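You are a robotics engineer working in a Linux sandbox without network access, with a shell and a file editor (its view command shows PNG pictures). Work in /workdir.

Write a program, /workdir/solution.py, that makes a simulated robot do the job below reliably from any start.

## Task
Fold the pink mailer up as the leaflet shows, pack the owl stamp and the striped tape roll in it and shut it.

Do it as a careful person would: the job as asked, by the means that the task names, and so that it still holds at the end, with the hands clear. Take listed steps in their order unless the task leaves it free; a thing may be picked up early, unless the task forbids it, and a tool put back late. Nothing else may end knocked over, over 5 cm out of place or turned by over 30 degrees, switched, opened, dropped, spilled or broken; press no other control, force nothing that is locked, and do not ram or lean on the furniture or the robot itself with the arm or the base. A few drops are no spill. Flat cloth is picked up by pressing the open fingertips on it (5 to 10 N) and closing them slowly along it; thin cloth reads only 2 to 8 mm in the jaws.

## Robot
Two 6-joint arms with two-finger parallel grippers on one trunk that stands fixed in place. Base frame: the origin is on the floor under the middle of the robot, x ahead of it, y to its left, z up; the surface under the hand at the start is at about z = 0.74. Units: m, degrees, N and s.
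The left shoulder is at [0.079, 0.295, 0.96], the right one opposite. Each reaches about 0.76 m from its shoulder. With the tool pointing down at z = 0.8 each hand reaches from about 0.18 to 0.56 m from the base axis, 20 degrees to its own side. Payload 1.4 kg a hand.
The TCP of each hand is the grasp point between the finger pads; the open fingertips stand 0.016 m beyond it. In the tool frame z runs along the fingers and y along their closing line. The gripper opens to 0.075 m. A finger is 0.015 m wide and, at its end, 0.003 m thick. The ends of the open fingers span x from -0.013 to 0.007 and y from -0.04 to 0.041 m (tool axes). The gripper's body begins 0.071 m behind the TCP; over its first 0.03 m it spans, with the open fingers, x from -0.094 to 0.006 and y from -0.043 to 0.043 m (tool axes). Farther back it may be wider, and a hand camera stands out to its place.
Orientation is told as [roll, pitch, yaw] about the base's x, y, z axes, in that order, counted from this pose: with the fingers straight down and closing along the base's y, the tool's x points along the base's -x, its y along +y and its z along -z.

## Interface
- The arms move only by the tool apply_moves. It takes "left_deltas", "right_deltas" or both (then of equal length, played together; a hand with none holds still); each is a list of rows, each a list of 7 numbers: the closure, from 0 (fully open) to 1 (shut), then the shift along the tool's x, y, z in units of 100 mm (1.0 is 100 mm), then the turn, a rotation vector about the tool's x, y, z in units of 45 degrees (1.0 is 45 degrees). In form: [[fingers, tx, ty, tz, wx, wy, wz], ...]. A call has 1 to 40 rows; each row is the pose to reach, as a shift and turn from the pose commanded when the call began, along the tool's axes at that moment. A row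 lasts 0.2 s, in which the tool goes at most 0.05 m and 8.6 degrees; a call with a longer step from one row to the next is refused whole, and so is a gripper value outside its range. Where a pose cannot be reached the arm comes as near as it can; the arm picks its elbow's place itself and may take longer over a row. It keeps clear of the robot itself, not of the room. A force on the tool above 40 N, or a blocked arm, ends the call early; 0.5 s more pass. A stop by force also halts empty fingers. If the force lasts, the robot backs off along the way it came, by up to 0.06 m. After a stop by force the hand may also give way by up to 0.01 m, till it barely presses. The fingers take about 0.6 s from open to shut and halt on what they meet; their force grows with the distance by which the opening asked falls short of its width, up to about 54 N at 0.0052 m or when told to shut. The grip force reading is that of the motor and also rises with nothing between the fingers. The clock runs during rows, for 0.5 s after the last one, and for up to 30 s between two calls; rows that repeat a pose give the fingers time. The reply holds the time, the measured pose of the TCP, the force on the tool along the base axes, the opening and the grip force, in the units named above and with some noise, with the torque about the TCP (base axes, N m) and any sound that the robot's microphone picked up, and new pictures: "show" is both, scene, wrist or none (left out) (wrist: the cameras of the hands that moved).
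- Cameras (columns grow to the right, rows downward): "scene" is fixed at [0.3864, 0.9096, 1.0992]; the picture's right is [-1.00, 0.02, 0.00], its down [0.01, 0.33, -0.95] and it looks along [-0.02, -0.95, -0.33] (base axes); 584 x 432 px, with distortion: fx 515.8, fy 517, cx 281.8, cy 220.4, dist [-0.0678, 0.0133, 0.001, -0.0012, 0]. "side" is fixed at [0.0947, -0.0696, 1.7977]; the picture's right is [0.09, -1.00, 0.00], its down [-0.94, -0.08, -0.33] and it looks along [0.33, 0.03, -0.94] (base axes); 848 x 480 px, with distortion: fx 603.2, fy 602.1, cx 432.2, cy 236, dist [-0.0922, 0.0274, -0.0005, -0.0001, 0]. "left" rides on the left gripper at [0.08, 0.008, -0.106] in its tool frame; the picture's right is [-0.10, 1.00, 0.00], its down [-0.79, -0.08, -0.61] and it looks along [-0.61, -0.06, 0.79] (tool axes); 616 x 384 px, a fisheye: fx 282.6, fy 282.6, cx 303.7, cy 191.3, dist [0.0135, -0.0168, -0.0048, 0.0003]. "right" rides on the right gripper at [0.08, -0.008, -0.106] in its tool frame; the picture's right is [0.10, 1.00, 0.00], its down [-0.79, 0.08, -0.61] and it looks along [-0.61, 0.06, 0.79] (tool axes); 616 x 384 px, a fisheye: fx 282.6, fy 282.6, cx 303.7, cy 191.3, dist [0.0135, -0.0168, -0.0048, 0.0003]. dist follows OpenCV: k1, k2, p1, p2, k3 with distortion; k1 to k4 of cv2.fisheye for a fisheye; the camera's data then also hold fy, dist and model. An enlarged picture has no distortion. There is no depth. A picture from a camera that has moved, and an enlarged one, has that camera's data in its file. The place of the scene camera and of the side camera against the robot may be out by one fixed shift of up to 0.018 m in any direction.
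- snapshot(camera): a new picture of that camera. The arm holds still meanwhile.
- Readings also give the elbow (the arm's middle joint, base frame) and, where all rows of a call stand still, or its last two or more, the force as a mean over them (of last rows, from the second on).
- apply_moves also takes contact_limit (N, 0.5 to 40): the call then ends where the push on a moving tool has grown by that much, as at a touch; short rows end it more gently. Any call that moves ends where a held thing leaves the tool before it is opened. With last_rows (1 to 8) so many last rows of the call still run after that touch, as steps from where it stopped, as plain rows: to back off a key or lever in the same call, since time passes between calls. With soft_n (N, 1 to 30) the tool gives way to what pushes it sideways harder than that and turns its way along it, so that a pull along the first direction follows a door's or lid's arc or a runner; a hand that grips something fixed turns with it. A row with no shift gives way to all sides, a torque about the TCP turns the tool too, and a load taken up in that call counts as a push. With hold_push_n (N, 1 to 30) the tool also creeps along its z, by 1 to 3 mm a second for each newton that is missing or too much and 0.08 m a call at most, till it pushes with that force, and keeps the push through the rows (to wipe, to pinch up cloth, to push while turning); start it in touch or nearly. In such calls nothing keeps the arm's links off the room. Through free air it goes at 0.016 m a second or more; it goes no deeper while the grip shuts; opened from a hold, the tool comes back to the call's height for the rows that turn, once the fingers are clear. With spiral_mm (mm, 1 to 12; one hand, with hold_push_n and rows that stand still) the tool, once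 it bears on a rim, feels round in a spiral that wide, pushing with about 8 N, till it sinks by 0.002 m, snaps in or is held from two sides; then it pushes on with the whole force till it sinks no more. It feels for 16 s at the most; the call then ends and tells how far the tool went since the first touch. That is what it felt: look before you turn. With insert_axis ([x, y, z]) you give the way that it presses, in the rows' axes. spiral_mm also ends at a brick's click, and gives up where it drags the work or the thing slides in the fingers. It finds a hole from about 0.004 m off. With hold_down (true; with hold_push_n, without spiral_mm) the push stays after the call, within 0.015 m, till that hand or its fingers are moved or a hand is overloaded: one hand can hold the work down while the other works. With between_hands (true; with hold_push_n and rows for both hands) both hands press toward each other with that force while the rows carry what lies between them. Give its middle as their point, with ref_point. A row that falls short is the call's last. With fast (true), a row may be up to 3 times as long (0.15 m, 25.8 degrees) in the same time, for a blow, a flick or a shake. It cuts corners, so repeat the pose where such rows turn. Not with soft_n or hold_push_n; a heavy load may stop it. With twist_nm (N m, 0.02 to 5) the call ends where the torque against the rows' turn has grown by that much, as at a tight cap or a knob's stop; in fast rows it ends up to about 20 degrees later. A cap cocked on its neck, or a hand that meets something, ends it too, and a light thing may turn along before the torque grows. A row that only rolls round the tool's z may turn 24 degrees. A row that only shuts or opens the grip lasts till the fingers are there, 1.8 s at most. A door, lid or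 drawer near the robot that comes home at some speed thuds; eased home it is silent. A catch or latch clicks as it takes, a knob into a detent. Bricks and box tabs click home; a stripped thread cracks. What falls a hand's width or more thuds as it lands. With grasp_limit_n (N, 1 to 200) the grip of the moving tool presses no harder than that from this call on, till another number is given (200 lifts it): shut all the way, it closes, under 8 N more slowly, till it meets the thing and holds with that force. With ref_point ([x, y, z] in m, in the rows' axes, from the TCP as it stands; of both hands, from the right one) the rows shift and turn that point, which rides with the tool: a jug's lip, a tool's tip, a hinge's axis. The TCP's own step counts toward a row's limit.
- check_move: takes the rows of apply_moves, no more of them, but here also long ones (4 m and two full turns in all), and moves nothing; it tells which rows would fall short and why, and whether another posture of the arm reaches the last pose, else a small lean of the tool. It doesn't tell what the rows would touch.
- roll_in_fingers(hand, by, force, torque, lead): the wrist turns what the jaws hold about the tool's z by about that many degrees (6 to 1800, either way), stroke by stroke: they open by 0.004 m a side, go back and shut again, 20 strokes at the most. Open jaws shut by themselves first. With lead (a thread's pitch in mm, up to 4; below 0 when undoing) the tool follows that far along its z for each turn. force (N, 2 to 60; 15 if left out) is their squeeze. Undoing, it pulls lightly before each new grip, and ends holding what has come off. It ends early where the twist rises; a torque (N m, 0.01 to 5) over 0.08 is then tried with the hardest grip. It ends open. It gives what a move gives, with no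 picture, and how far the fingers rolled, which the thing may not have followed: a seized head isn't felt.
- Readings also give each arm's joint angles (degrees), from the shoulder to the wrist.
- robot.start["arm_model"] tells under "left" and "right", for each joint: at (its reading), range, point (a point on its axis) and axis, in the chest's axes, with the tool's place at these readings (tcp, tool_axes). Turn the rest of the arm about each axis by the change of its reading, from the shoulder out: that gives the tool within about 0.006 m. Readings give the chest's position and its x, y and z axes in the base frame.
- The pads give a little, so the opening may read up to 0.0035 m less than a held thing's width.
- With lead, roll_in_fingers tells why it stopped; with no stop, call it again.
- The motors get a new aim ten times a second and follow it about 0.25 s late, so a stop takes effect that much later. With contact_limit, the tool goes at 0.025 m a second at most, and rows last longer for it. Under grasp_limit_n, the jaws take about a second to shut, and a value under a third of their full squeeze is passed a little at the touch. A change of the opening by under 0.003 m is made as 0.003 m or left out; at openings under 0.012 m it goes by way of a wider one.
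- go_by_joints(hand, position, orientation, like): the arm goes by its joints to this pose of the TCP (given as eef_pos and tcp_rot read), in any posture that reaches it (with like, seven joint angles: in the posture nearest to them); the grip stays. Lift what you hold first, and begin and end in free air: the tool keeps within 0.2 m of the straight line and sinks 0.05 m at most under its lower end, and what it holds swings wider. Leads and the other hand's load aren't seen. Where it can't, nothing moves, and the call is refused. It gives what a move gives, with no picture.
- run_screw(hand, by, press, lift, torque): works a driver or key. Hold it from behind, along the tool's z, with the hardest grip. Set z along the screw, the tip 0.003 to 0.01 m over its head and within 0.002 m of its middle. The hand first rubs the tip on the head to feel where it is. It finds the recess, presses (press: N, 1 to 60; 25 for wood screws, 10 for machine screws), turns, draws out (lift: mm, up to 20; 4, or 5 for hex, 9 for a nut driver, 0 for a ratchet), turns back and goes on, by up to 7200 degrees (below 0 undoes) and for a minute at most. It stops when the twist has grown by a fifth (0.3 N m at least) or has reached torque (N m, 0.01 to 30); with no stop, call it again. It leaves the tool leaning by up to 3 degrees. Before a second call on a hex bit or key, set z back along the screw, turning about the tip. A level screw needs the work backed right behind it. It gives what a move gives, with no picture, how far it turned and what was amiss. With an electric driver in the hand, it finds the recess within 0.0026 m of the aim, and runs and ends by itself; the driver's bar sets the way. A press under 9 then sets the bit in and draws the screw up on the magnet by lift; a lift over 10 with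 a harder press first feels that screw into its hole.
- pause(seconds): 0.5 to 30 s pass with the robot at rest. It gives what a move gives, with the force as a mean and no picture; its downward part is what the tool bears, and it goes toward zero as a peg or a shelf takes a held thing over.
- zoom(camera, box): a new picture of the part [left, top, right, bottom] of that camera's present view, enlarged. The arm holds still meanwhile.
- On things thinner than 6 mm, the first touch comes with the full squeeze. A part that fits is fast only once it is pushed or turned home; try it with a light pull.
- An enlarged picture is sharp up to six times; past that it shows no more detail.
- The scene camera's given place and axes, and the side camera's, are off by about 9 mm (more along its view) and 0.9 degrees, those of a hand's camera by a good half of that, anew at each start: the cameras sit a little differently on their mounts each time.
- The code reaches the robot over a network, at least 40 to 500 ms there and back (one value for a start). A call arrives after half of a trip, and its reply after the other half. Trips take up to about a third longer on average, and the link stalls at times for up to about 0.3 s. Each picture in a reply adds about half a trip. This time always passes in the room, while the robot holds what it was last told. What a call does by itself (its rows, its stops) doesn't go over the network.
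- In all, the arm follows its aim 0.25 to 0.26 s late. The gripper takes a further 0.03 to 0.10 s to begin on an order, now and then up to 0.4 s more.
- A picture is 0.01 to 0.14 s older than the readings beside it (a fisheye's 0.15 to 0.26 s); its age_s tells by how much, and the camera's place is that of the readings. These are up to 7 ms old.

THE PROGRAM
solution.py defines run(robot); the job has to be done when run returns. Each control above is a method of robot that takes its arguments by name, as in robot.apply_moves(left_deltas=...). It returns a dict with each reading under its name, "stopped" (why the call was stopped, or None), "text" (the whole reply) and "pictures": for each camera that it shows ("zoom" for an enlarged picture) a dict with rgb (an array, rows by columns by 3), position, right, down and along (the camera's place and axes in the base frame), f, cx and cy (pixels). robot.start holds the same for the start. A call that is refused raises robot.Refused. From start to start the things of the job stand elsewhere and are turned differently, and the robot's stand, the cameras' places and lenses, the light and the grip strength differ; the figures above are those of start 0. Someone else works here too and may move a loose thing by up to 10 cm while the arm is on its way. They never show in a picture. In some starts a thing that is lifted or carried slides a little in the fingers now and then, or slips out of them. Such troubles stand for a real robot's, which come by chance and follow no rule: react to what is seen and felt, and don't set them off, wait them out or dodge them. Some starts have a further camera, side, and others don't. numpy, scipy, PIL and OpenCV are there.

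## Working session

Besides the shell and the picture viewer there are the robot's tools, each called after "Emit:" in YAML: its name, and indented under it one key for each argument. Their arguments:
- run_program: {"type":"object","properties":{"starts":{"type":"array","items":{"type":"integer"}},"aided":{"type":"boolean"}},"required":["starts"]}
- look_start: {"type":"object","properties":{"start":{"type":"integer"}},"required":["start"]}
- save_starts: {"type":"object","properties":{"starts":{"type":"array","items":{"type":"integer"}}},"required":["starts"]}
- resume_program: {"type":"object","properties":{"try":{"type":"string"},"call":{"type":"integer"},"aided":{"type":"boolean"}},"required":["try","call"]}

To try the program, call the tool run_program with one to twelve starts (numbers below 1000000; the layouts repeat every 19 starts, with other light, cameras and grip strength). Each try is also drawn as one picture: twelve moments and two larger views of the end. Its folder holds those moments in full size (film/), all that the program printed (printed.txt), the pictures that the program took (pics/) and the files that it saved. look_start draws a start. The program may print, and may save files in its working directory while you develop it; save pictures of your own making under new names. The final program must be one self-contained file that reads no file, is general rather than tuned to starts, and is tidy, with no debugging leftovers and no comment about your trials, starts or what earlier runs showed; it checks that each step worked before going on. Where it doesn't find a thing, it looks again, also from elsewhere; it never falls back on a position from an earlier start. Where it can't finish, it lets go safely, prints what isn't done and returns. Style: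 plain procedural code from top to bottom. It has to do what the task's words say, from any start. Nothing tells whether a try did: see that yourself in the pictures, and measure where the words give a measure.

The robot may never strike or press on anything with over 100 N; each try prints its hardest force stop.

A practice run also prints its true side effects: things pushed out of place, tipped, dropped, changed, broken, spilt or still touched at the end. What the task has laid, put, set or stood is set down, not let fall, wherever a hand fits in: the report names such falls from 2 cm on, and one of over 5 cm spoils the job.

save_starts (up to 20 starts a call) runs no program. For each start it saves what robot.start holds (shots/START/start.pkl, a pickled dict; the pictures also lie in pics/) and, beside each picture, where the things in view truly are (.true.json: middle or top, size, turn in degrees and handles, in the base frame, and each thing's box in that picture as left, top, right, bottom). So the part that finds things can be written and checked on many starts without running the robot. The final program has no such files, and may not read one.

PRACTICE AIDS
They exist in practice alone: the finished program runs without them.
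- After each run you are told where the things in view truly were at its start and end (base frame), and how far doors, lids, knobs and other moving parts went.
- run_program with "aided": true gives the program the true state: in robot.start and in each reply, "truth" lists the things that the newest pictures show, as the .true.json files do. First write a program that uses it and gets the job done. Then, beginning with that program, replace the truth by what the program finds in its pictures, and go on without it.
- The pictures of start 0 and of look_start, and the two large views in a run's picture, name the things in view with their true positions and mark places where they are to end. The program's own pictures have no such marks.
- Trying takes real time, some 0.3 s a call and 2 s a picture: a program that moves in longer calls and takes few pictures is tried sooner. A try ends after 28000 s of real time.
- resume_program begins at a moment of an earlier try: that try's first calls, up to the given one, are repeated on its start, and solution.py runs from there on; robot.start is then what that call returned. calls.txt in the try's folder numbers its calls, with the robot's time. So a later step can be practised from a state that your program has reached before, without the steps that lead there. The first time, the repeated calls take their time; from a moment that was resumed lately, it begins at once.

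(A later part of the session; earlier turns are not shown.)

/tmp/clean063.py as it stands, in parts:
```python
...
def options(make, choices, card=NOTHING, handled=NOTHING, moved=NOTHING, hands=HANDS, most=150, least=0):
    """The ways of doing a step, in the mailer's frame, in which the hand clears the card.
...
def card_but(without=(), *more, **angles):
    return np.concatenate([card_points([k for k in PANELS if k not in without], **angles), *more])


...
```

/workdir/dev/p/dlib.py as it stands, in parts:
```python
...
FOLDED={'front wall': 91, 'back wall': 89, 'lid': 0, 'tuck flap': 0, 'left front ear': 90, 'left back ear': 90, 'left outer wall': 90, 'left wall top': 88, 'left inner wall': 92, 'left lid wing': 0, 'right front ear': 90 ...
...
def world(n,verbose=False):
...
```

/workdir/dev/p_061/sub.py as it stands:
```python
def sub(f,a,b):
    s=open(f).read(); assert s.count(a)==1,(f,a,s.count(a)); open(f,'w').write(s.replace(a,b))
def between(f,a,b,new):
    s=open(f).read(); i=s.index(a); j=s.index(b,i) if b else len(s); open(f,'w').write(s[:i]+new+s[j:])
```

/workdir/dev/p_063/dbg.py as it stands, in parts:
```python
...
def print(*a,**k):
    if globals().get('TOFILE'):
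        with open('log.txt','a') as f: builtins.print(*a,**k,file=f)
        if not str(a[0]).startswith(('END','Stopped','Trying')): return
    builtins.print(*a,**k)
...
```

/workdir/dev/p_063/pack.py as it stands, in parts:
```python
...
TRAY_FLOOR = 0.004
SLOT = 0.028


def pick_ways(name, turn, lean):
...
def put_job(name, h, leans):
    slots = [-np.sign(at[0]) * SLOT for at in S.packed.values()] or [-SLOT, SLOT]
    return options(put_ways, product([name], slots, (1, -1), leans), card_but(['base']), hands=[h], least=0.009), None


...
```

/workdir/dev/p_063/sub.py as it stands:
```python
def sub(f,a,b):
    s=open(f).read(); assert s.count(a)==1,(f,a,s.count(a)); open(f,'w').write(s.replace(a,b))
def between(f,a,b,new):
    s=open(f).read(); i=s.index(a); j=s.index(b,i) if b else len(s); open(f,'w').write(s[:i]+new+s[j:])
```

View /workdir/m.png

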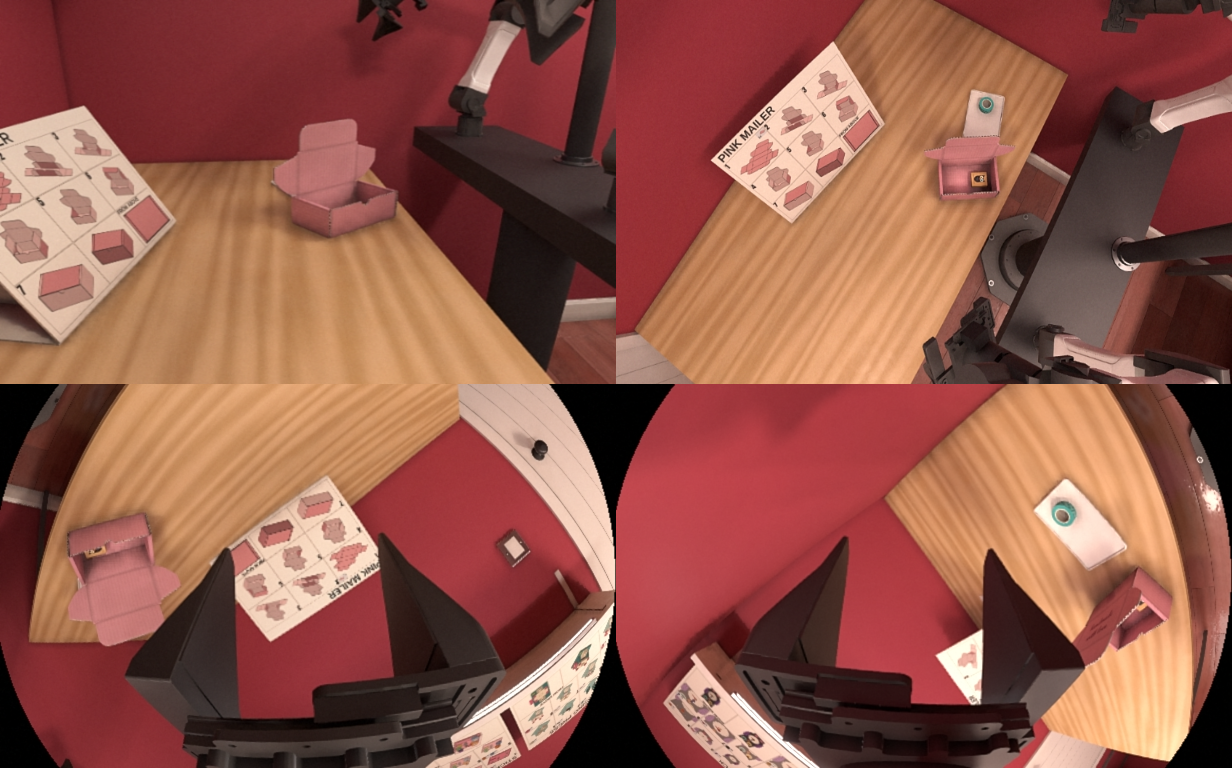

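```bash
cd /workdir/dev/p; export OMP_NUM_THREADS=1 OPENBLAS_NUM_THREADS=1
cat > /tmp/p3.py <<'EOF'
import sys; sys.path.insert(0,'/workdir/dev/p')
from dlib import *
from itertools import product
G,S=world(18); S.locked=['left','right']
def rooms_(name,at):
    tree=G['cKDTree'](G['card_but'](['base'])); out={}
    for sign,lean in product((1,-1),range(-45,46,15)):
        rows=G['stacked'](G['put_ways'](name,at,sign,lean)[0]); B=G['hand_balls'](rows.poses,rows.grips)
        out[sign,lean]=round(1000*(G['gaps'](B,tree,G['PAST_TIPS'],0).min()+0.006),1)
    return out
for ch in [{},{'lid':3},{'lid':6},{'back wall':92},{'front wall':95},{'left inner wall':96,'right inner wall':96},{'left inner wall':86,'right inner wall':86},{'left outer wall':93,'right outer wall':93}]:
    S.angles.update(FOLDED); S.angles.update(ch); print(ch)
    for name in G['ITEMS']:
        for at in (-0.028,0.028):
            r=rooms_(name,at); print('  ',name,at,'+',[r[1,l] for l in range(-45,46,15)],'-',[r[-1,l] for l in range(-45,46,15)])
EOF
python3 /tmp/p3.py | sed 's/np.float64//g; s/[()]//g'; sed -n 1,103p model.py
```

```text
{}
   owl stamp -0.028 + [7.2, 8.6, 14.3, 4.3, -2.0, 1.1, -2.0] - [4.7, 12.8, 14.4, 14.2, 10.7, -6.6, -14.8]
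   owl stamp 0.028 + [5.6, 12.8, 14.4, 14.2, 9.9, -6.6, -14.8] - [7.6, 9.4, 14.3, 3.4, -2.5, 1.2, -2.0]
   tape roll -0.028 + [7.2, 8.6, 11.3, 4.1, -0.7, -1.8, -2.0] - [4.7, 10.1, 11.4, 11.2, 9.0, -6.6, -14.8]
   tape roll 0.028 + [5.5, 10.1, 11.4, 11.2, 9.0, -6.6, -14.8] - [7.6, 9.4, 11.3, 3.2, -1.5, -1.7, -2.0]
{'lid': 3}
   owl stamp -0.028 + [7.2, 8.6, 10.3, 4.3, -2.0, 1.1, -2.0] - [4.7, 9.8, 10.0, 10.3, 10.6, -6.6, -14.8]
   owl stamp 0.028 + [5.6, 9.8, 10.0, 10.3, 9.9, -6.6, -14.8] - [7.6, 9.4, 10.3, 3.4, -2.5, 1.2, -2.0]
   tape roll -0.028 + [7.0, 7.3, 7.3, 4.1, -0.7, -1.8, -2.0] - [4.7, 7.4, 7.0, 7.3, 7.6, -6.6, -14.8]
   tape roll 0.028 + [5.5, 7.4, 7.0, 7.3, 7.6, -6.6, -14.8] - [7.0, 7.3, 7.3, 3.2, -1.5, -1.7, -2.0]
{'lid': 6}
   owl stamp -0.028 + [2.0, 1.6, 4.1, 4.3, -2.0, 1.1, -2.0] - [1.2, 1.9, 2.6, 4.1, 4.5, -6.6, -14.8]
   owl stamp 0.028 + [1.2, 1.9, 2.6, 4.1, 4.5, -6.6, -14.8] - [2.0, 1.6, 4.1, 3.4, -2.5, 1.2, -2.0]
   tape roll -0.028 + [-0.1, 1.0, 2.2, 2.2, -0.7, -1.8, -2.0] - [0.8, 0.9, 1.6, 2.1, 2.7, -6.6, -14.8]
   tape roll 0.028 + [0.8, 0.9, 1.6, 2.1, 2.7, -6.6, -14.8] - [-0.1, 1.0, 2.2, 2.2, -1.5, -1.7, -2.0]
{'back wall': 92}
   owl stamp -0.028 + [6.6, 6.4, 7.0, 4.3, -2.0, 1.1, -2.0] - [4.7, 6.6, 6.7, 7.0, 7.4, -5.3, -14.8]
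   owl stamp 0.028 + [5.6, 6.6, 6.7, 7.0, 7.4, -4.7, -14.8] - [6.6, 6.4, 7.0, 3.4, -2.5, 1.2, -2.0]
   tape roll -0.028 + [3.8, 4.2, 4.1, 4.0, -0.7, -1.8, -2.0] - [4.2, 4.2, 3.8, 4.0, 4.5, -5.3, -14.8]
   tape roll 0.028 + [4.2, 4.2, 3.8, 4.0, 4.5, -4.7, -14.8] - [3.8, 4.2, 4.1, 3.2, -1.5, -1.7, -2.0]
{'front wall': 95}
   owl stamp -0.028 + [7.2, 8.6, 12.2, 4.3, -2.0, 1.1, -2.0] - [4.7, 9.0, 12.2, 10.1, 7.7, -6.6, -14.8]
   owl stamp 0.028 + [5.6, 9.0, 12.2, 10.1, 7.7, -6.6, -14.8] - [7.6, 9.0, 12.2, 3.4, -2.5, 1.2, -2.0]
   tape roll -0.028 + [5.4, 6.4, 9.2, 4.1, -0.7, -1.8, -2.0] - [4.7, 6.5, 9.2, 7.4, 4.8, -6.6, -14.8]
   tape roll 0.028 + [5.1, 6.5, 9.2, 7.4, 4.8, -6.6, -14.8] - [5.4, 6.4, 9.2, 3.2, -1.5, -1.7, -2.0]
{'left inner wall': 96, 'right inner wall': 96}
   owl stamp -0.028 + [7.2, 8.6, 14.3, 4.3, -2.6, 1.1, -2.0] - [4.7, 12.8, 14.4, 14.2, 11.2, -6.6, -14.8]
   owl stamp 0.028 + [5.8, 12.8, 14.4, 14.2, 10.2, -6.6, -14.8] - [7.6, 9.4, 14.3, 3.4, -2.4, 1.2, -2.0]
   tape roll -0.028 + [7.2, 8.6, 11.3, 4.1, -0.7, -1.8, -2.0] - [4.7, 10.1, 11.4, 11.2, 9.0, -6.6, -14.8]
   tape roll 0.028 + [5.8, 10.1, 11.4, 11.2, 9.0, -6.6, -14.8] - [7.6, 9.4, 11.3, 3.2, -1.5, -1.7, -2.0]
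{'left inner wall': 86, 'right inner wall': 86}
   owl stamp -0.028 + [7.2, 8.6, 14.3, 4.3, -1.1, 1.1, -2.0] - [4.2, 12.8, 14.4, 14.2, 9.8, -6.6, -14.8]
   owl stamp 0.028 + [4.8, 12.8, 14.4, 14.2, 9.0, -6.6, -14.8] - [7.6, 9.4, 14.3, 3.4, -1.8, 1.2, -2.0]
   tape roll -0.028 + [7.2, 8.6, 11.3, 4.1, -0.7, -1.8, -2.0] - [4.2, 10.1, 11.4, 11.2, 9.0, -6.6, -14.8]
   tape roll 0.028 + [4.7, 10.1, 11.4, 11.2, 9.0, -6.6, -14.8] - [7.6, 9.4, 11.3, 3.2, -1.5, -1.7, -2.0]
{'left outer wall': 93, 'right outer wall': 93}
   owl stamp -0.028 + [9.5, 12.0, 14.3, 2.9, -2.8, 1.2, -2.0] - [1.9, 12.8, 14.4, 14.2, 7.0, -6.6, -13.9]
   owl stamp 0.028 + [1.9, 12.8, 14.4, 14.2, 7.1, -6.6, -13.9] - [9.5, 12.0, 14.3, 2.7, -2.8, 1.2, -2.0]
   tape roll -0.028 + [9.5, 10.1, 11.3, 3.6, -2.4, -0.5, -2.0] - [1.8, 10.1, 11.4, 11.2, 7.0, -6.6, -13.9]
   tape roll 0.028 + [1.9, 10.1, 11.4, 11.2, 7.1, -6.6, -13.9] - [9.5, 10.1, 11.3, 3.5, -2.4, -0.5, -2.0]


# ---------------------------------------------------------------- the mailer

HALF = 0.0015


def make_panels():
    """The blank's panels as it lies flat: u to the right, v toward the lid, from the middle of the base."""
    panels = {}

    def add(name, parent, hinge, out, outline):
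        outline, out = np.array(outline) / 1000, np.asarray(out, float)
        if cv2.contourArea(outline.astype(np.float32), True) < 0:
            outline = outline[::-1]
        hull = cv2.convexHull(outline.astype(np.float32))[:, 0].astype(float)
        normals = np.array([unit([e[1], -e[0]]) for e in np.roll(hull, -1, 0) - hull])
        grid = np.stack(np.meshgrid(*[np.linspace(a, b, 2 + int((b - a) / 0.009)) for a, b in zip(hull.min(0), hull.max(0))]), -1).reshape(-1, 2)
        limits, reach = np.sum(hull * normals, 1), outline @ out[:2] - hinge / 1000
        dots = np.r_[grid[(grid @ normals.T - limits).max(1) < 1e-4], hull]
        rim = np.linspace(outline, np.roll(outline, -1, 0), 3, endpoint=False, axis=1).reshape(-1, 2)
        panels[name] = SimpleNamespace(parent=parent, hinge=out * hinge / 1000 + HALF * UP, out=out, axis=np.cross(out, UP),
                                       length=reach.max(), width=np.ptp(outline[reach < 1e-4] @ out[1::-1]), outline=outline, normals=normals, limits=limits,
                                       rim=np.c_[rim, np.full(len(rim), HALF)], dots=np.c_[dots, np.full(len(dots), HALF)],
                                       chain=panels[parent].chain + [name] if parent else [])

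    def mirrored(half):
        return half + [(-u, v) for u, v in half[::-1]]

    add('base', None, 0, V, mirrored([(88.3, -51.6), (88.3, 51.6)]))
    add('front wall', 'base', 51.6, -V, mirrored([(4, -104.5), (8.5, -108), (10.5, -114.3), (85, -114.3), (85, -51.6)]))
    add('back wall', 'base', 51.6, V, mirrored([(85, 51.6), (85, 114.5)]))
    add('lid', 'back wall', 114.5, V, mirrored([(76.5, 114.5), (76.5, 213.5)]))
    add('tuck flap', 'lid', 213.5, V, mirrored([(72.5, 213.5), (72.5, 249), (70.8, 257), (66, 264), (59, 268.7), (51, 270.3)]))
    ear = np.array([(85, 54.7), (128, 54.7), (131.7, 58.5), (131.7, 96.5), (107.5, 110.5), (85, 112)])
    wing = np.array([(76.5, 117), (85, 117.5), (95, 121), (104, 127), (112, 135), (120, 145), (130.5, 159), (130.5, 187.5), (76.5, 206.5)])
    for side, s in SIDE.items():
        def strip(near, wide, far, narrow):
            return [(s * near, -wide), (s * far, -narrow), (s * far, narrow), (s * near, wide)]
        add(side + ' front ear', 'front wall', 85, s * U, ear * [s, -1])
        add(side + ' back ear', 'back wall', 85, s * U, ear * [s, 1])
        add(side + ' outer wall', 'base', 88.3, s * U, strip(88.3, 52.7, 151.3, 52.7))
        add(side + ' wall top', side + ' outer wall', 151.3, s * U, strip(151.3, 48.9, 158, 48.7))
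        add(side + ' inner wall', side + ' wall top', 158, s * U, strip(158, 48.7, 218.5, 45.7))
        add(side + ' lid wing', 'lid', 76.5, s * U, wing * [s, 1])
    return panels


def make_edges():
    """Points along the panels' edges, their directions, their panels and the crease that each lies on."""
    found = []
    for i, (name, p) in enumerate(PANELS.items()):
        for a, b in zip(p.outline, np.roll(p.outline, -1, 0)):
            n, along = max(1, int(np.linalg.norm(b - a) / 0.004)), np.r_[unit(b - a), 0]
            for t in (np.arange(n) + 0.5) / n:
                x = np.r_[a + (b - a) * t, HALF]
                creases = [j for j, (other, q) in enumerate(PANELS.items())
                           if q.parent and name in (other, q.parent) and abs(along @ q.axis) > 0.99 and abs((x - q.hinge) @ q.out) < 1e-4]
                if abs(x[0]) < 0.218 or abs(x[1]) > 0.012:
                    found.append((x, along, i, creases[0] if creases else 0))
    return [np.array(column) for column in zip(*found)]


PANELS = make_panels()
HINGES = list(PANELS)[1:]
BACK_EARS, FRONT_EARS, INNER_WALLS, WINGS = [[side + k for side in SIDE] for k in (' back ear', ' front ear', ' inner wall', ' lid wing')]
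MOVES_WITH = np.array([[k in p.chain for k in HINGES] for p in PANELS.values()])
EDGE_POINTS, EDGE_ALONG, EDGE_PANEL, EDGE_CREASE = make_edges()


def folded(name, angle):
    p = PANELS[name]
    R = rotv(p.axis * np.radians(angle))
    return T(p.hinge - R @ p.hinge, R)


def panel_frames(box, angles):
    frames = {'base': box}
    for name in HINGES:
        frames[name] = frames[PANELS[name].parent] @ folded(name, angles[name])
    return frames


def card_points(names, **angles):
    """Points on some panels, in the mailer's frame."""
    frames = panel_frames(np.eye(4), {**S.angles, **angles})
    return np.concatenate([NOTHING] + [apply(frames[k], PANELS[k].dots) for k in names])


def carried(name):
    """A panel and those that hang on it."""
    return [k for k, p in PANELS.items() if name in p.chain]


def card_but(without=(), *more, **angles):
    return np.concatenate([card_points([k for k in PANELS if k not in without], **angles), *more])


def crease(name, at=0.):
    """A point on a flap's hinge, the way the flap points when unfolded, the way it rises and its axis, in the mailer's frame."""
    p = PANELS[name]
    M = panel_frames(np.eye(4), S.angles)[p.parent]
    return apply(M, p.hinge + at * np.abs(p.axis)), M[:3, :3] @ p.out, M[:3, 2], M[:3, :3] @ p.axis
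```

```bash
cd /workdir/dev/p; cat ops.py
```

```text
# ---------------------------------------------------------------- folding flaps

CREASE_STIFFNESS = 1.9


def kept(angle):
    """The fold that a crease keeps after it was bent this far."""
    return 0.575 * max(angle - 9, 0)


def moment(name, angle):
    """What it takes to hold a crease at this angle."""
    if name == 'front wall':
        return 0.22 * ramp(angle - S.angles[name], 0, 12)
    return CREASE_STIFFNESS * PANELS[name].width * np.radians(max(0, angle - max(S.angles[name], kept(angle))))


def side_of(name):
    return SIDE[name.split()[0]]


def flip_ways(name, at, sign, lean):
    hinge, out, _, axis = crease(name, at)
    behind = 0.01 if name in INNER_WALLS else 0.008
    span = PANELS[name].length + behind
    grip = grip_for(span + 0.005)
    R = rot(axis, -np.degrees(CARD / span) - 0.5) @ frame(rot(out, lean) @ -UP, sign * axis)
    finger = -np.sign(R[:, 1] @ out)
    tip = np.array([corner(R, -UP)[0], finger * HALF_OPEN * (1 - grip), 0.016])
    place = hinge - behind * out + HALF * UP
    ways = [way(place + z * UP, R, grip, tip) for z in (0.06, 0.005, -0.003)]
    ways.append(way(place + 0.25 * span * out - 0.002 * UP, R, grip, tip - 0.25 * span * finger * V, -17 * UP))
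    tip = tip * [1, 0, 1] + finger * (span / 2 + 0.001) * V
    ways += [way(place - 0.001 * out, rot(axis, a) @ R, grip, tip, -17 * UP) for a in np.linspace(3, 45, 8)]
    return ways + [shifted(ways[-1], 0.04 * (UP - ways[-1].pose[:3, 2]))], abs(lean) * 1e-4


def flip(names):
    """One finger presses behind a flat flap's crease, the other grips its edge, and the hand tips the flap up."""
    def jobs():
        spots = {name: [0.0775] if name in BACK_EARS else [-0.028, 0.028] if name in INNER_WALLS else [-0.045, 0.045] for name in names}
        return [(options(flip_ways, product([name], spots[name], (1, -1), LEANS), card_but()), None) for name in names]

    o, _ = plan(jobs)
    S.folds = o.choice[:1]
    h, ways = approach(o)
    settle(h, ways[1])
    follow(0.003, rest=1, **{h: ways[2]})
    follow(0.005, rest=1, **{h: ways[3]})
    line('press', h, ways[1].point, h, ways[1].point * [1, -1, 1])  #D
    ways[3].grip += 0.25
    follow(rest=1, limit=11, **{h: ways[3]})
    line('grip', h, ways[4].point)  #D
    length = PANELS[o.choice[0]].length
    for w, gap in zip(ways[4:-1], np.interp(range(8), [0, 4, 7], [S.last[h + '_opening'] - 0.0015, length - 0.004, length - 0.006])):
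        w.grip = grip_for(gap)
    follow(0.02, 6.5, limit=20, **{h: ways[4:-1]})
    line('turn', h, ways[4].point)  #D
    R, wide = ways[-2].pose[:3, :3], min(S.last[h + '_opening'] / 2 + 0.004, HALF_OPEN)
    tip = ways[-2].point * [1, 0, 1] + np.sign(ways[-2].point[1]) * wide * V
    free = way(in_box(h, tip - np.sign(tip[1]) * 0.004 * V), R, grip_for(2 * wide), tip)
    follow(rest=1, limit=200, **{h: pushing(free, -6 * UP)})
    follow(**{h: [shifted(free, z * UP) for z in (0.015, 0.06)]})
    expect(o.choice[0], kept(38), 5)
    check(h, *S.folds)


def sweep_ways(name, at, tilt, lean, roll, end):
    """The shut fingers get under a raised flap, lift its edge with their side and push it over with their tip."""
    hinge, out, up, axis = crease(name, at)
    length, begin = PANELS[name].length, S.angles[name]
    R = frame(-up - np.tan(np.radians(tilt)) * out + np.tan(np.radians(lean)) * axis, -out) @ rot(UP, roll)
    tip = corner(np.eye(3), R.T @ rot(axis, 90 - tilt) @ up)
    shank = unit(np.array([0.0065 if tip[0] > 0.004 else tip[0] * 1.2, tip[1] * 2.2, 0]) - tip)
    rise = R @ shank
    steep = np.degrees(np.arctan2(rise @ up, rise @ out))
    floor = 0.002 + (R @ (tip - corner(R, -up))) @ up
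    ways = []
    for a in np.linspace(begin, end, 2 + int((end - begin) / 8)):
        along, normal = rot(axis, a) @ out, rot(axis, a) @ up
        if a < steep:
            deep = np.clip((length * along @ up - floor) / (rise @ up), 0.003, 0.013)
            point, radius, push = tip + shank * deep, length, rot(axis, steep) @ up
        else:
            point, radius, push = corner(R, normal), length - 0.013, normal
        ways.append(way(hinge + radius * along - HALF * normal, R, 1., point, moment(name, a) / radius * push / (push @ normal)))
    ways = [shifted(ways[0], 0.02 * out + 0.035 * up), shifted(ways[0], 0.015 * out + 0.002 * up), *ways]
    return ways if steep < 70 else None, steep * 2e-4 + abs(lean) * 1e-4


def sweep_job(name):
    if name == 'front wall':
        spots, end, holds = (-0.045, -0.025, 0.025, 0.045), 134, [(u * U + 0.032 * V, U) for u in (-0.04, 0, 0.04)]
    else:
        spots, end, holds = [0.0775], 165, [(-side_of(name) * u * U + 0.083 * V, across) for u in (0.01, 0.03, 0.05) for across in (U, V)]
    swept = [card_points(carried(name), **{name: a}) for a in (70, 100, 130, 150, 165)]
    return (options(sweep_ways, product([name], spots, (25, 35, 45), range(-30, 31, 15), range(-90, 91, 30), [end]), card_but(carried(name)), most=200),
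            options(press_ways, [(*spot, 0.6, sign, lean, 17) for spot, sign, lean in product(holds, (1, -1), range(-30, 31, 10))], card_but((), *swept)))


def sweep(names):
    """Folds a raised flap far over, so that it springs back to upright, while the other hand holds the blank down."""
    o, helper = plan(lambda: [sweep_job(name) for name in names])
    name, at, end = o.choice[0], o.choice[1], o.choice[-1]
    S.folds = carried(name)
    hold(helper)
    h, ways = approach(o)
    hinge, out, up, axis = crease(name, at)
    settle(h, ways[1], 0.0015)
    track(h, ways[2:])
    if name == 'front wall':
        # Its ears meet the blank now, so the wall takes a firm push and some time.
        last = ways[-1]
        follow(0.002, **{h: [way(hinge + rot(axis, a) @ (apply(last.pose, last.point) - hinge), last.pose[:3, :3], 1., last.point,
                                 min(12, 5 + a) * unit(-up - 0.35 * out)) for a in range(5, 26, 5)]})
        line('hard', h, last.point, helper.hand, TIP)  #D
        note(S.robot.pause(seconds=30))
        line('waited', h, last.point)  #D
        for ear in FRONT_EARS:
            expect(ear, -22, 10)
    S.trim[h] *= 0
    back = [pushing(w, w.force * t) for w, t in zip(ways[::-1], np.linspace(1, 0, 1 + int((end - kept(end) + 12) / 8)))]
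    follow(0.008, **{h: back + [shifted(back[-1], 0.015 * out + 0.01 * up), shifted(back[-1], 0.03 * out + 0.06 * up)]})
    expect(name, 89, 6)
    let_go(helper.hand)
    check(h, *S.folds)


def curl_ways(name, at, radius, sign, lean):
    """One open finger takes a flap round its upright crease; then both pinch it against the panel that it hangs on."""
    hinge, out, up, axis = crease(name, at)
    rising = axis * np.sign(axis @ UP)
    c, s = cs(lean)
    R = frame(-c * rising - s * out, sign * (c * out - s * rising))
    finger, ways = np.sign(R[:, 1] @ up), []
    ahead = R.T @ -out * 0.018 * np.tan(np.radians(max(0, 41 - lean))) * (sign > 0)
    for a in [*np.arange(S.angles[name], 150, 12), 158]:
        along, normal = rot(axis, a) @ out, rot(axis, a) @ up
        place = hinge + radius * along - HALF * normal
        grip = grip_for(radius + 0.018 if a < 100 else (place - hinge) @ up + HALF + 0.003 * ramp(a, 140, 100))
        push = moment(name, a) / radius * normal
        ways.append(way(place, R, grip, corner(R, normal, grip, finger) + ahead * ramp(a, 0, 25), push if a < 100 else (push @ out) * out))
    ways.append(way(hinge - radius * out + 0.003 * up, R, 1., corner(R, -out) * [1, 0, 1] + ahead))
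    behind = shifted(ways[0], (0.018 * cs(min(S.angles[name], 0))[1] - 0.011) * up)
    return [shifted(behind, -0.03 * R[:, 2] - 0.015 * up), shifted(behind, -0.015 * R[:, 2] - 0.005 * up), behind, *ways], 0.3 * np.linalg.norm(ahead)


def curl_job(name):
    at, radius, held, spots, force, most = ((-0.0856, 0.033, 'front wall', (0.022, 0.04), 12, 80.5) if name in FRONT_EARS
                                            else (0.1745, 0.038, 'tuck flap', (0, 0.02, 0.04), 2, 180))
    swept = [card_points([name], **{name: a}) for a in (45, 90, 135, 172)]
    touched = [name, PANELS[name].parent, held]
    holds = product([held], [-side_of(name) * u for u in spots], (1, -1), range(-60, 61, 15), [force], [most])
    return (options(curl_ways, product([name], [at], [radius], (1, -1), range(0, 91, 15)), card_but(touched), np.concatenate([card_points(touched), *swept])),
            options(clamp_ways, holds, card_but([held], *swept), card_points([held])))


def curl(names):
    """Folds a flap on an upright panel right over while the other hand steadies the panel."""
    o, helper = plan(lambda: [curl_job(name) for name in names])
    name, held = o.choice[0], helper.choice[0]
    S.folds, set_before = [held, name], S.angles[held]
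    hold(helper)
    expect(held, min(set_before, helper.choice[-1]), 3)
    check(helper.hand)
    h, ways = approach(o)
    follow(0.01, **{h: ways[1]})
    settle(h, ways[2], 0.002)
    track(h, ways[3:-1])
    follow(0.005, rest=3, **{h: ways[-1]})
    line('pinched', h, ways[-1].point, helper.hand, TIP)  #D
    S.trim[h] *= 0
    back = [pushing(w, NO_FORCE) for w in ways[3:-1][:-8:-1]]
    follow(0.008, **{h: back + [shifted(back[-1], -0.07 * back[-1].pose[:3, 2])]})
    let_go(helper.hand)
    expect(name, 93, 6)
    expect(held, min(set_before, helper.choice[-1] + 7.5), 2)
    check(h, name)


# ---------------------------------------------------------------- back wall and sides

SQUARE = 88


def raise_ways(ear, at, sign, lean, fold, end):
    """The hand takes a back ear and turns the back wall up by it, bearing down on the base."""
    hinge, out, up, axis = crease(ear, at)
    along, free, back = rot(axis, fold) @ out, rot(axis, S.angles[ear]) @ out, np.cross(up, U)
    c, s = cs(lean)
    R = frame(-c * along - s * back, sign * back)
    ways = [way(hinge + r * free, R, 0.5) for r in (0.07, 0.056)] + [way(hinge + 0.024 * along, R, grip) for grip in (0.5, 1.)]
    hinge, out, up, axis = crease('back wall', side_of(ear) * 0.065)
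    for a in np.linspace(S.angles['back wall'], end, 10)[1:]:
        pose, lever = swung(ways[3], hinge, axis, a - S.angles['back wall']).pose, np.interp(a, [50, 87], [0.06, 0.0264])
        place = hinge - lever * V
        ways.append(way(place, pose[:3, :3], 1., apply(np.linalg.inv(pose), place), -moment('back wall', a) / lever * UP))
    return ways, max(1.5 * (fold - 88), 4 * (88 - fold)) * 1e-4 + max(0, 87 - end) * 1e-3


def raisings(ear, spots, ends):
    moving = carried('back wall')
    return options(raise_ways, product([ear], spots, (-1, 1), range(12, 61, 8), (100, 88, 76), ends), card_but(moving), moved=card_points(set(moving) - {ear}))


def raise_wall(o):
    """Turns the back wall up and notes the way back down to where it will stay."""
    begin, end = S.angles['back wall'], o.choice[-1]
    h, ways = approach(o)
    settle(h, ways[1], 0.002)
    follow(0.005, rest=1, **{h: ways[2:4]})
    line('clamped', h, TIP)  #D
    S.holding[h] = [pushing(w, w.force * ramp(a, kept(end), end)) for w, a in zip(ways[:2:-1], np.linspace(end, begin, 10)) if a > kept(end) - 4]
    follow(0.008, 3, rest=1, **{h: ways[4:]})
    line('raised %s' % np.round(apply(ways[-1].pose, TIP) * 1000), h, TIP)  #D
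    return h, ways[-1]


def hold_wall_up(o):
    """Raises the back wall till it is seen to stand square, for else it or its ears are in the way of the sides."""
    (h, w), (hinge, _, _, axis) = raise_wall(o), crease('back wall')
    expect('back wall', SQUARE, 3)
    expect(o.choice[0], o.choice[4], 4)
    for _ in range(3):
        check(h, 'back wall')
        if -3.5 < S.angles['back wall'] - SQUARE < 3:
            return
        w = swung(w, hinge, axis, np.clip(SQUARE - S.angles['back wall'], -4, 5))
        follow(0.004, 2, rest=1, **{h: w})
    raise Trouble('the back wall does not stand up')


def free_ear(h):
    S.holding[h] = None
    draw_back(h, 0.5, 0.032, 0.03)


def crease_back_wall(_):
    """Stands the back wall up and lets it spring back half way."""
    o, _ = plan(lambda: [(raisings(ear, [0.076], (87, 72)), None) for ear in BACK_EARS])
    S.folds = ['back wall', o.choice[0]]
    h, _ = raise_wall(o)
    note(S.robot.pause(seconds=30))
    line('waited', h, TIP)  #D
    let_go(h)
    line('down', h, TIP)  #D
    free_ear(h)
    expect('back wall', kept(o.choice[-1]), 5)
    expect(o.choice[0], S.angles[o.choice[0]], 5)
    check(h, *S.folds)


def side_panels(side):
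    return [side + k for k in (' outer wall', ' wall top', ' inner wall')]


# Stages of rolling a side: steps, the three folds, the finger's place on the inner wall, its push on that and inward,
# the hand's tilt and the other finger's distance from the outer wall.
# The finger slides to the inner wall's root only with the flap let back, or friction would fold the wrong crease.
LIFT = [(2, 2, 9, 36, 0.047, 1.5, 0, 45, -0.03),
        (5, 48, 10, 36, 0.047, 1.2, 0, 24, -0.03),
        (4, 86, 9, 38, 0.047, 1.6, 0, 22, -0.03),
        (2, 64, 5, 28, 0.04, 0.7, 0, 22, -0.03),
        (2, 62, 3, 23, 0.014, 0.9, 0, 22, 0),
        (2, 88, 3, 21, 0.01, 1.8, 0, 22, 0.014),
        (2, 92, 15, 36, 0.015, 6.5, 1, 22, 0.012),
        (2, 91, 45, 38, 0.016, 7, 2, 22, 0.012),
        (1, 91, 60, 38, 0.016, 7.5, 3, 22, 0.0035)]
STAND_AGAIN = [(4, 73, 76, 36, 0.022, 2.5, 0.7, 30, 0.05),
               (1, 73, 76, 36, 0.022, 2, 0.7, 28, 0.014),
               (4, 90, 76, 34, 0.02, 2.5, 1.5, 24, 0.003)]
TURN_IN = [(3, 91, 100, 38, 0.016, 8, 2.5, 15, 0.003),
           (1, 90, 82, 33, 0.022, 3, 1.5, 12, 0.003),
           (3, 90, 76, 31, 0.05, 1.5, 1.2, 5, 0.003),
           (2, 90, 88, 34, 0.052, 2.5, 0.7, 2, 0.002),
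           (3, 90, 96, 61, 0.054, 2.8, 0.3, -6, 0.002),
           (2, 90, 79, 89, 0.054, 0, 0, -3, 0.002),
           (2, 90, 70, 110, 0.054, 0, 0, 0, 0.002)]
AFTER_CREASING, SCRAPE = 14, 5
DOUBLE_WALL = (0.0098, 0.0094, 0.0101, 0.0096, 0.0099)


def roll_stages(now):
    """The stages from a side's present folds on; one that was rolled before and sprang open is stood up by the outer finger."""
    if now[1] + now[2] < 45:
        stages, table = [np.array([*now, 0.047, 0, 0, 45, -0.03])], LIFT
    else:
        stages, table = [np.array([*(now if sum(now) < 185 else STAND_AGAIN[0][1:4]), 0.022, 0, 0, 30, 0.075])], STAND_AGAIN
    for steps, *stage in table + TURN_IN:
        stage[0] = max(stage[0], min(now[0], 62))
        stages += list(np.linspace(stages[-1], stage, steps + 1)[1:])
    return stages


def side_ways(side, at, lean, steepest):
    """One finger lifts a side flap and takes it over the ears; the other comes down outside, and both pinch the double wall."""
    names, (outer, _, inner) = side_panels(side), [PANELS[k] for k in side_panels(side)]
    out, axis = outer.out, outer.axis
    upright, ways, away = frame(rot(U, lean) @ -UP, -V), [], []
    finger = -np.sign(upright[:, 1] @ out)
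    for *folds, radius, force, inward, tilt, spare in roll_stages([S.angles[k] for k in names]):
        M, total = np.linalg.multi_dot([folded(k, a) for k, a in zip(names, folds)]), sum(folds)
        R, normal = rot(axis, -min(tilt, steepest)) @ upright, M[:3, 2]
        edge, shank = apply(M, inner.hinge + at * V + inner.length * out - HALF * UP), unit([0, 0.2 * finger, -1])
        if R @ shank @ normal > 0 and total < 90:
            floor = 0.002 + R @ (corner(R, normal) - corner(R, -UP)) @ UP
            place, along = edge, shank * np.clip((edge[2] - floor) / (R @ shank)[2], 0.003, inner.length - radius)
        else:
            place, along = edge - (inner.length - radius) * M[:3, :3] @ out, 0
        grip = grip_for((outer.hinge - place) @ out / abs(R[:, 1] @ out) + spare)
        push = force * (normal if total < 180 else normal * UP) - inward * out
        ways.append(way(place, R, grip, corner(R, normal, grip, finger) + along, push))
        away.append(out if total < 90 else -normal)
    ways[-1].grip = grip_for(DOUBLE_WALL[0])
    ways.append(pushing(ways[-1], -9 * UP))
    return [shifted(ways[0], 0.02 * away[0] + 0.035 * UP), shifted(ways[0], 0.018 * away[0] + 0.002 * UP), *ways], lean * 5e-5


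def side_job(side):
    """Till a side locks the back wall, the other hand holds that up by its far ear; then it holds the box by a wall."""
    far, inside = OTHER[side], [side + ' front ear', side + ' back ear']
    choices = [(side, at, lean, steepest) for at, lean in ((0.005, 35), (0, 30), (-0.006, 25), (-0.012, 20)) for steepest in (30, 45)]
    workers = options(side_ways, choices, card_but(side_panels(side) + inside, **{'back wall': SQUARE}))
    if far not in S.locked:
        return workers, raisings(far + ' back ear', (0.086, 0.093), [SQUARE])
    front = product(['front wall'], [SIDE[far] * u for u in (0.02, 0.045)], (1, -1), range(-60, 61, 15), [10], [SQUARE])
    flank = product([far + ' outer wall'], (-0.02, 0, 0.02), (1, -1), range(-60, 61, 15), [10])
    return workers, (options(clamp_ways, front, card_but(['front wall']), card_points(['front wall']))
                     + options(clamp_ways, flank, card_but(side_panels(far) + [far + ' front ear', far + ' back ear'])))


def roll_side(sides):
    """Rolls a side over the ears till its tab clicks into the slot."""
    o, helper = plan(lambda: [side_job(side) for side in sides])
    side, first = o.choice[0], not S.locked
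    S.folds, S.clicks = ['back wall', side + ' outer wall'], 0
    if first:
        hold_wall_up(helper)
    else:
        hold(helper)
        check(helper.hand)
    try:
        roll(o)
    finally:
        if S.clicks:
            S.locked.append(side)
            S.folds = []
            for name, angle in zip(side_panels(side) + ['front wall', 'back wall'], (90, 88, 92, SQUARE, SQUARE)):
                expect(name, angle, 1.5)
            if first:
                S.holding[helper.hand] = [standing(helper.hand)]
    (free_ear if first else let_go)(helper.hand)
    check(helper.hand)


def roll(o):
    side = o.choice[0]
    h, ways = approach(o)
    settle(h, ways[1], 0.0015)
    inject('lift', lambda: track(h, ways[2:11], 0.004))  #D
    track(h, ways[2:-AFTER_CREASING], 0.004, 3.5)
    S.trim[h] *= 0
    inject('creased', lambda: track(h, ways[-AFTER_CREASING:-AFTER_CREASING + 4], 0.004))  #D
    track(h, ways[-AFTER_CREASING:-SCRAPE], 0.004)
    S.trim[h] *= 0.3
    for w in ways[-SCRAPE:-1]:
        follow(0.004, 3, rest=1, **{h: w})
        line('scrape %s g%.1f' % (np.round(apply(w.pose, w.point) * 1000), S.last[h + '_grasp_force']), h, w.point)  #D
    for name, angle in zip(side_panels(side) + [side + ' front ear', side + ' back ear'], (90, 81, 99, 90, 90)):
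        expect(name, angle, 1.5)
    astride = way(in_box(h) * [1, 1, 0] + 0.028 * UP, ways[-1].pose[:3, :3], grip_for(0.024))
    for again in (False, True):
        if again:
            travel(h, shifted(astride, 0.065 * UP))
            follow(0.008, **{h: astride})
        seat_tab(h, astride)
        check(h, *[side + ' outer wall'] * (not S.clicks))
        if not S.clicks and S.angles[side + ' outer wall'] < 75:
            raise Trouble('the side has sprung open')
        for name, angle in zip(side_panels(side), (90, 88, 92)):
            expect(name, angle, 1)
        for across in (0.083, 0.081):
            press_top(side, h, across)
        if S.clicks:
            return
    raise Trouble('the tab has not clicked')


def seat_tab(h, astride):
    """The fingers slide down the double wall till its tab clicks into the slot; that takes a loose pinch."""
    S.trim[h] *= 0
    R, top = astride.pose[:3, :3], apply(astride.pose, TIP)
    for i, gap in enumerate(DOUBLE_WALL):
        if S.clicks:
            break
        if i or in_box(h, corner(R, -UP))[2] < 0.014 or S.grip[h] < grip_for(0.016):
            follow(0.006, **{h: [way(place, R, grip_for(0.016)) for place in (in_box(h), top)]})
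            follow(rest=2, **{h: way(top, R, grip_for(gap))})
        goal = top * [1, 1, 0] + (in_box(h)[2] - 0.007) * UP
        for force in (4, 7, 10, 13):
            if S.last[h + '_grasp_force'] > 25 or in_box(h)[2] < goal[2]:
                break
            follow(0.004, rest=1, **{h: way(goal, R, grip_for(gap), force=-force * UP)})
            line('slide %.1f %d g%.1f' % (gap * 1000, force, S.last[h + '_grasp_force']), h, TIP)  #D
        follow(0.01, **{h: way(in_box(h), R, grip_for(gap), force=-2 * UP)})
    free = way(in_box(h), R, astride.grip)
    follow(0.01, **{h: [free, free, shifted(free, 0.075 * UP)]})


def press_top(side, h, across):
    """Presses the top of a double wall, which sends the tab right home."""
    spots = [SIDE[side] * across * U + v * V + 0.064 * UP for v in (-0.025, -0.01, 0.005)]
    presses = options(press_ways, product(spots, [V, U], [0.75, 1.], (1, -1), range(-30, 31, 10), [15]), card_but(side_panels(side)), hands=[h])
    found = [o for o in rated(presses, S.box) if (o.choice[1] is V) == (o.choice[2] < 1) and arm_room(o.balls, balls_now(OTHER[h])) > 0.008]
    if found:
        hold(found[0])
        let_go(h)


# ---------------------------------------------------------------- the lid

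def bend_ways(at, sign, lean, turn):
    """The hand takes the tuck flap and turns it over, bearing down on the lid and holding it back."""
    hinge, out, up, axis = crease('tuck flap', at)
    begin = S.angles['tuck flap']
    along, normal = rot(axis, begin) @ out, rot(axis, begin) @ up
    R = rot(normal, lean) @ frame(-along, sign * axis)
    ways = [way(hinge + 0.036 * along - z * R[:, 2], R, grip) for z, grip in ((0.055, 0.55), (0.038, 0.55), (0, 0.55), (0, 1.))]
    fold, rest = apply(np.linalg.inv(ways[3].pose), hinge), kept(turn) + 4
    for a, load in [(a, ramp(a, begin, begin + 20)) for a in np.linspace(begin, turn, 10)] + [(a, ramp(a, rest, turn)) for a in np.linspace(turn, rest, 5)[1:]]:
        ways.append(way(hinge + 0.006 * load * up, rot(axis, a - begin) @ R, 1., fold, -(2 + 3 * load) * out - 1.2 * load * up))
    free = way(apply(ways[-1].pose, TIP), ways[-1].pose[:3, :3], 0.55)
    return ways + [free, free, shifted(free, -0.05 * free.pose[:3, 2])], (104 - turn) * 4e-4 + abs(lean) * 2e-5


def bend_tuck():
    choices = list(product((-0.05, -0.03, 0, 0.03, 0.05), (1, -1), range(-90, 91, 15), (104, 96, 88)))
    choices = [c for c in choices if abs(c[2]) < 70 or abs(c[0]) > 0.04]
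    o, _ = plan(lambda: [(options(bend_ways, choices, card_but(['tuck flap']), most=300, least=0.006), None)])
    S.folds = ['lid']
    h, ways = approach(o)
    settle(h, ways[1], 0.002)
    follow(0.005, rest=1, **{h: ways[2:4]})
    line('clamped', h, TIP)  #D
    follow(0.004, 3, **{h: ways[4:14]})
    line('turned', h, ways[13].point)  #D
    note(S.robot.pause(seconds=30))
    line('waited', h, ways[13].point)  #D
    follow(0.006, 4, **{h: ways[14:]})
    expect('tuck flap', kept(o.choice[-1]), 6)
    expect('lid', S.angles['lid'] + 1, 3)
    loosen(0.01, 2)
    check(h, *S.folds)


def on_lid(lid, tuck, name, v):
    """A point on the outside of the lid or of the tuck flap, with the lid this far over from upright."""
    M = folded('back wall', S.angles['back wall']) @ folded('lid', lid + 90 - S.angles['back wall'])
    return apply(M if name == 'lid' else M @ folded(name, tuck), v * V)


# Stages of shutting: the lid's lean, the tuck flap's fold and the push down.
SHUT = [(7, 62, 1), (11, 78, 1.5), (15, 94, 2.5), (16, 106, 3), (17, 117, 3.5), (19, 128, 4), (28, 128, 4), (37, 128, 4.5), (46, 127, 4.5),
        (54, 124, 5), (61, 119, 5), (68, 114, 5.5), (75, 107, 5.5)]
LID_TOP = 0.066
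LID_SPOT = 0.1835


def close_ways(at, sign, lean):
    """One fingertip presses the tuck flap down; the other meets the lid, and both pinch them into a roof and lead it in."""
    upright, ways = frame(rot(V, lean) @ -UP, sign * U), []
    rear = np.sign(upright[:, 1] @ V)
    lid, tuck = S.angles['lid'] + S.angles['back wall'] - 90, S.angles['tuck flap']

    def tips(place, tilt, gap, down, finger):
        return way(place + at * U, rot(U, tilt) @ upright, grip_for(gap), [corner(upright, -UP)[0], finger * gap / 2, 0.016], -down * UP)

    for a, t, down in [(lid, tuck, 0)] + [(max(a, lid + 3), max(t, tuck + 8) if a < 20 else t, down) for a, t, down in SHUT]:
        front = np.maximum(on_lid(a, t, 'tuck flap', 0.2495), [-1, -0.045, 0.069])
        span = on_lid(a, t, 'lid', LID_SPOT) - front
        tilt, gap = np.degrees(np.arctan2(span @ UP, span @ V)), np.linalg.norm(span) + 0.012 * ramp(t, 105, 80)
        ways.append(tips(front, max(tilt, -14), min(0.075, gap), down, -rear))
    for a, share in ((77, 0.8), (82, 0.4), (87, 0.1), (90, 0)):
        ways.append(tips(on_lid(a, 0, 'lid', LID_SPOT), tilt * share, 0.057, 6, rear))
    return [shifted(ways[0], 0.035 * UP), shifted(ways[0], 0.008 * UP), *ways], abs(lean) * 1e-4


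def close_lid():
    o, _ = plan(lambda: [(options(close_ways, product((-0.015, 0, 0.015), (1, -1), range(-30, 31, 15)), card_but(carried('lid') + ['front wall'])), None)])
    h, ways = approach(o)
    settle(h, ways[1], 0.002)
    track(h, ways[2:], 0.004)
    S.trim[h] *= 0
    follow(rest=2, **{h: pushing(ways[-1], -10 * UP)})
    line('pressed', h, ways[-1].point)  #D
    follow(0.01, **{h: [pushing(ways[-1], NO_FORCE), shifted(ways[-1], 0.06 * UP)]})
    return h


def press_lid():
    """Presses the lid near its tuck flap; tells with which hand, and whether it was felt to lie level with the walls."""
    spot = on_lid(S.angles['lid'] + S.angles['back wall'] - 90, 0, 'lid', 0.198) * [1, 1, 0] + (LID_TOP - CARD) * UP
    o, _ = plan(lambda: [(options(press_ways, product([spot], [U], [0.5], (1, -1), LEANS, [13]), card_but(carried('lid'))), None)])
    hold(o)
    level = in_box(o.hand, o.ways[1].point)[2] < LID_TOP + 0.001
    let_go(o.hand)
    return o.hand, level


def shut_lid():
    S.folds = ['lid'] + WINGS * int(S.angles['lid'] < 30)
    h, level = press_lid() if S.angles['lid'] > 78 else (close_lid(), False)
    expect('lid', 90, 3)
    expect('tuck flap', 89, 2)
    loosen(0.01, 2)
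    check(h, 'lid')
    S.shut = level and S.angles['lid'] > 78
```

```bash
cd /workdir/dev/p; export OMP_NUM_THREADS=1 OPENBLAS_NUM_THREADS=1
PYTHONPATH=. python3 - <<'EOF'
from sub import *
sub('pack.py',"""    return options(put_ways, product([name], slots, (1, -1), leans), card_but(['base']), hands=[h], least=0.009), None""",
"""    return options(put_ways, product([name], slots, (1, -1), leans), card_but(['base'], **OPEN_BOX), hands=[h], least=0.009), None""")
sub('pack.py',"""SLOT = 0.028
""","""SLOT = 0.028
OPEN_BOX = {'front wall': 90, 'back wall': 89, 'lid': 0, 'tuck flap': 0, 'left outer wall': 90, 'right outer wall': 90}
""")
EOF
cat > dnoise.py <<'EOF'
# dry run with biased estimates and shoved things.  dnoise.py seed...
import sys; sys.path.insert(0,'/workdir/dev/p')
from dlib import *
SIG=float(os.environ.get('SIG',2))
for seed in map(int,sys.argv[1:]):
    n=seed%19; G,S=world(n); rng=np.random.default_rng(seed); H=G['HINGES']; t=time.time()
    bias={k:rng.normal()*SIG for k in H}; applied=dict.fromkeys(H,0.); exp=G['expect']; mine={}
    def expect(name,angle,spread): exp(name,angle,spread); applied[name]=0.
    def see(*a,**k):
        for k in H:
            if not applied[k] and (abs(S.angles[k])>5 or k in('lid','tuck flap') and S.angles['back wall']>20):
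                applied[k]=bias[k]; S.angles[k]+=bias[k]
        S.box=G['flat_pose'](*(G['flat_place'](S.box)+rng.normal(size=3)*[0.0007,0.0007,0.4])); return True
    for h in G['HANDS']: S.offset[h]=rng.normal(size=6)*[0.6,0.6,0.6,2,2,2.5]
    def check(h,*f):
        if 'back wall' in f and S.holding[h]: applied['back wall']=1e-9
        see()
    G.update(expect=expect,look=see,take_in=see,check=check,survey=lambda:None)
    if rng.random()<float(os.environ.get('SHOVE',0.5)):
        d=rng.uniform(0.03,0.1)*np.array(G['cs'](rng.uniform(0,360))); name=['owl stamp','tape roll'][rng.integers(2)]
        p=G['TRUTH'][name]+[*d,rng.normal()*20]; other=G['TRUTH'][[k for k in G['ITEMS'] if k!=name][0]]
        if np.linalg.norm(p[:2]-other[:2])>0.056 and p[0]>S.edge+0.03 and p[1]>-0.36: G['LATE']=(name,p)
    pack=G['pack']
    def late(names):
        if 'LATE' in G: G['TRUTH'][G['LATE'][0]]=G['LATE'][1]
        pack(names)
    G['STEPS'][7]=(G['STEPS'][7][0],late,G['STEPS'][7][2])
    ok='ok'
    try:
        for step in G['STEPS']: G['OUT'].append('|'); G['insist'](*step)
    except G['Trouble'] as e: ok='FAIL '+str(e)
    print(seed,n,ok,G.get('LATE') and (G['LATE'][0],np.round(G['LATE'][1],3)),'%.0fs'%(time.time()-t),' '.join(x for x in G['OUT'] if x[:3] not in('pre','cla','way') and (x[0] in '|!' or x[:3] in('car','dra') or int(x.split(':')[1][1:].split('/')[0])<8)),flush=True)
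EOF
(python3 dnoise.py $(seq 0 2 36) > /tmp/n1.txt 2>&1 &) ; (python3 dnoise.py $(seq 1 2 37) > /tmp/n2.txt 2>&1 &); sleep 570; cat /tmp/n1.txt /tmp/n2.txt
```

```text
0 0 ok None 118s | | car:l52/0 | car:l75/0 | car:l90/0 | | car:l81/0 car:l58/0 | car:l52/0 car:l68/0 | car:l60/0 car:l83/0 car:l78/0 | car:l52/0 car:l71/0 car:l77/0
2 2 ok ('owl stamp', array([0.414, -0.2, 106.523])) 115s | | | car:l68/0 car:l49/0 | | car:l47/0 | car:l62/0 | car:l63/0 | car:l51/0 | car:l57/0 car:l68/0 car:l60/0
4 4 ok ('tape roll', array([0.439, -0.261, 108.548])) 76s | | car:l52/0 | car:l70/0 | car:l71/0 | | car:l57/0 car:l82/0 | car:l84/0 | car:l57/0 | car:l56/0
6 6 ok None 86s | dra:l43/0 | car:l52/0 | | car:l50/0 | car:l75/0 | car:l61/0 | car:l82/0 | car:l60/0 car:l83/0 car:l87/0 | car:l55/0 car:l88/0
8 8 ok None 57s | dra:l44/0 | car:l88/0 | car:l73/0 | car:l74/0 | | car:l72/0 | | car:l70/0 car:l75/0 car:l93/0 | car:l52/0 car:l60/0
10 10 ok ('owl stamp', array([0.538, -0.08, 49.928])) 103s | dra:l87/0 dra:l50/0 | dra:l66/0 car:l48/0 | car:l77/0 | car:l89/0 | | car:l71/0 | car:l86/0 | car:l53/0 car:l83/0 car:l86/0 | car:l52/0 car:l80/0
1 1 ok ('owl stamp', array([0.307, -0.257, -67.86])) 95s | | | car:l59/0 car:l71/0 | car:l73/0 | | car:l65/0 car:l66/0 | car:l61/0 | car:l74/0 car:l68/0 | car:l45/0 car:l63/0 car:l64/0
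3 3 ok ('owl stamp', array([0.343, -0.165, 135.933])) 155s | | | car:l66/0 | | car:l55/0 | car:l74/0 car:l72/0 | car:l73/0 | car:l62/0 car:l73/0 | car:r48/0
5 5 ok None 109s | | car:l58/0 | car:l48/0 | car:r49/0 | car:l86/0 | car:r53/0 car:l86/0 | car:l81/0 | car:l67/0 car:l72/0 | car:l49/0 car:l70/0
7 7 ok None 118s | | car:l53/0 | car:l52/0 | car:l88/0 | | car:l70/0 car:l57/0 | car:l51/0 | car:l55/0 car:l83/0 car:l64/0 | car:l48/0 car:l75/0 car:l73/0
```

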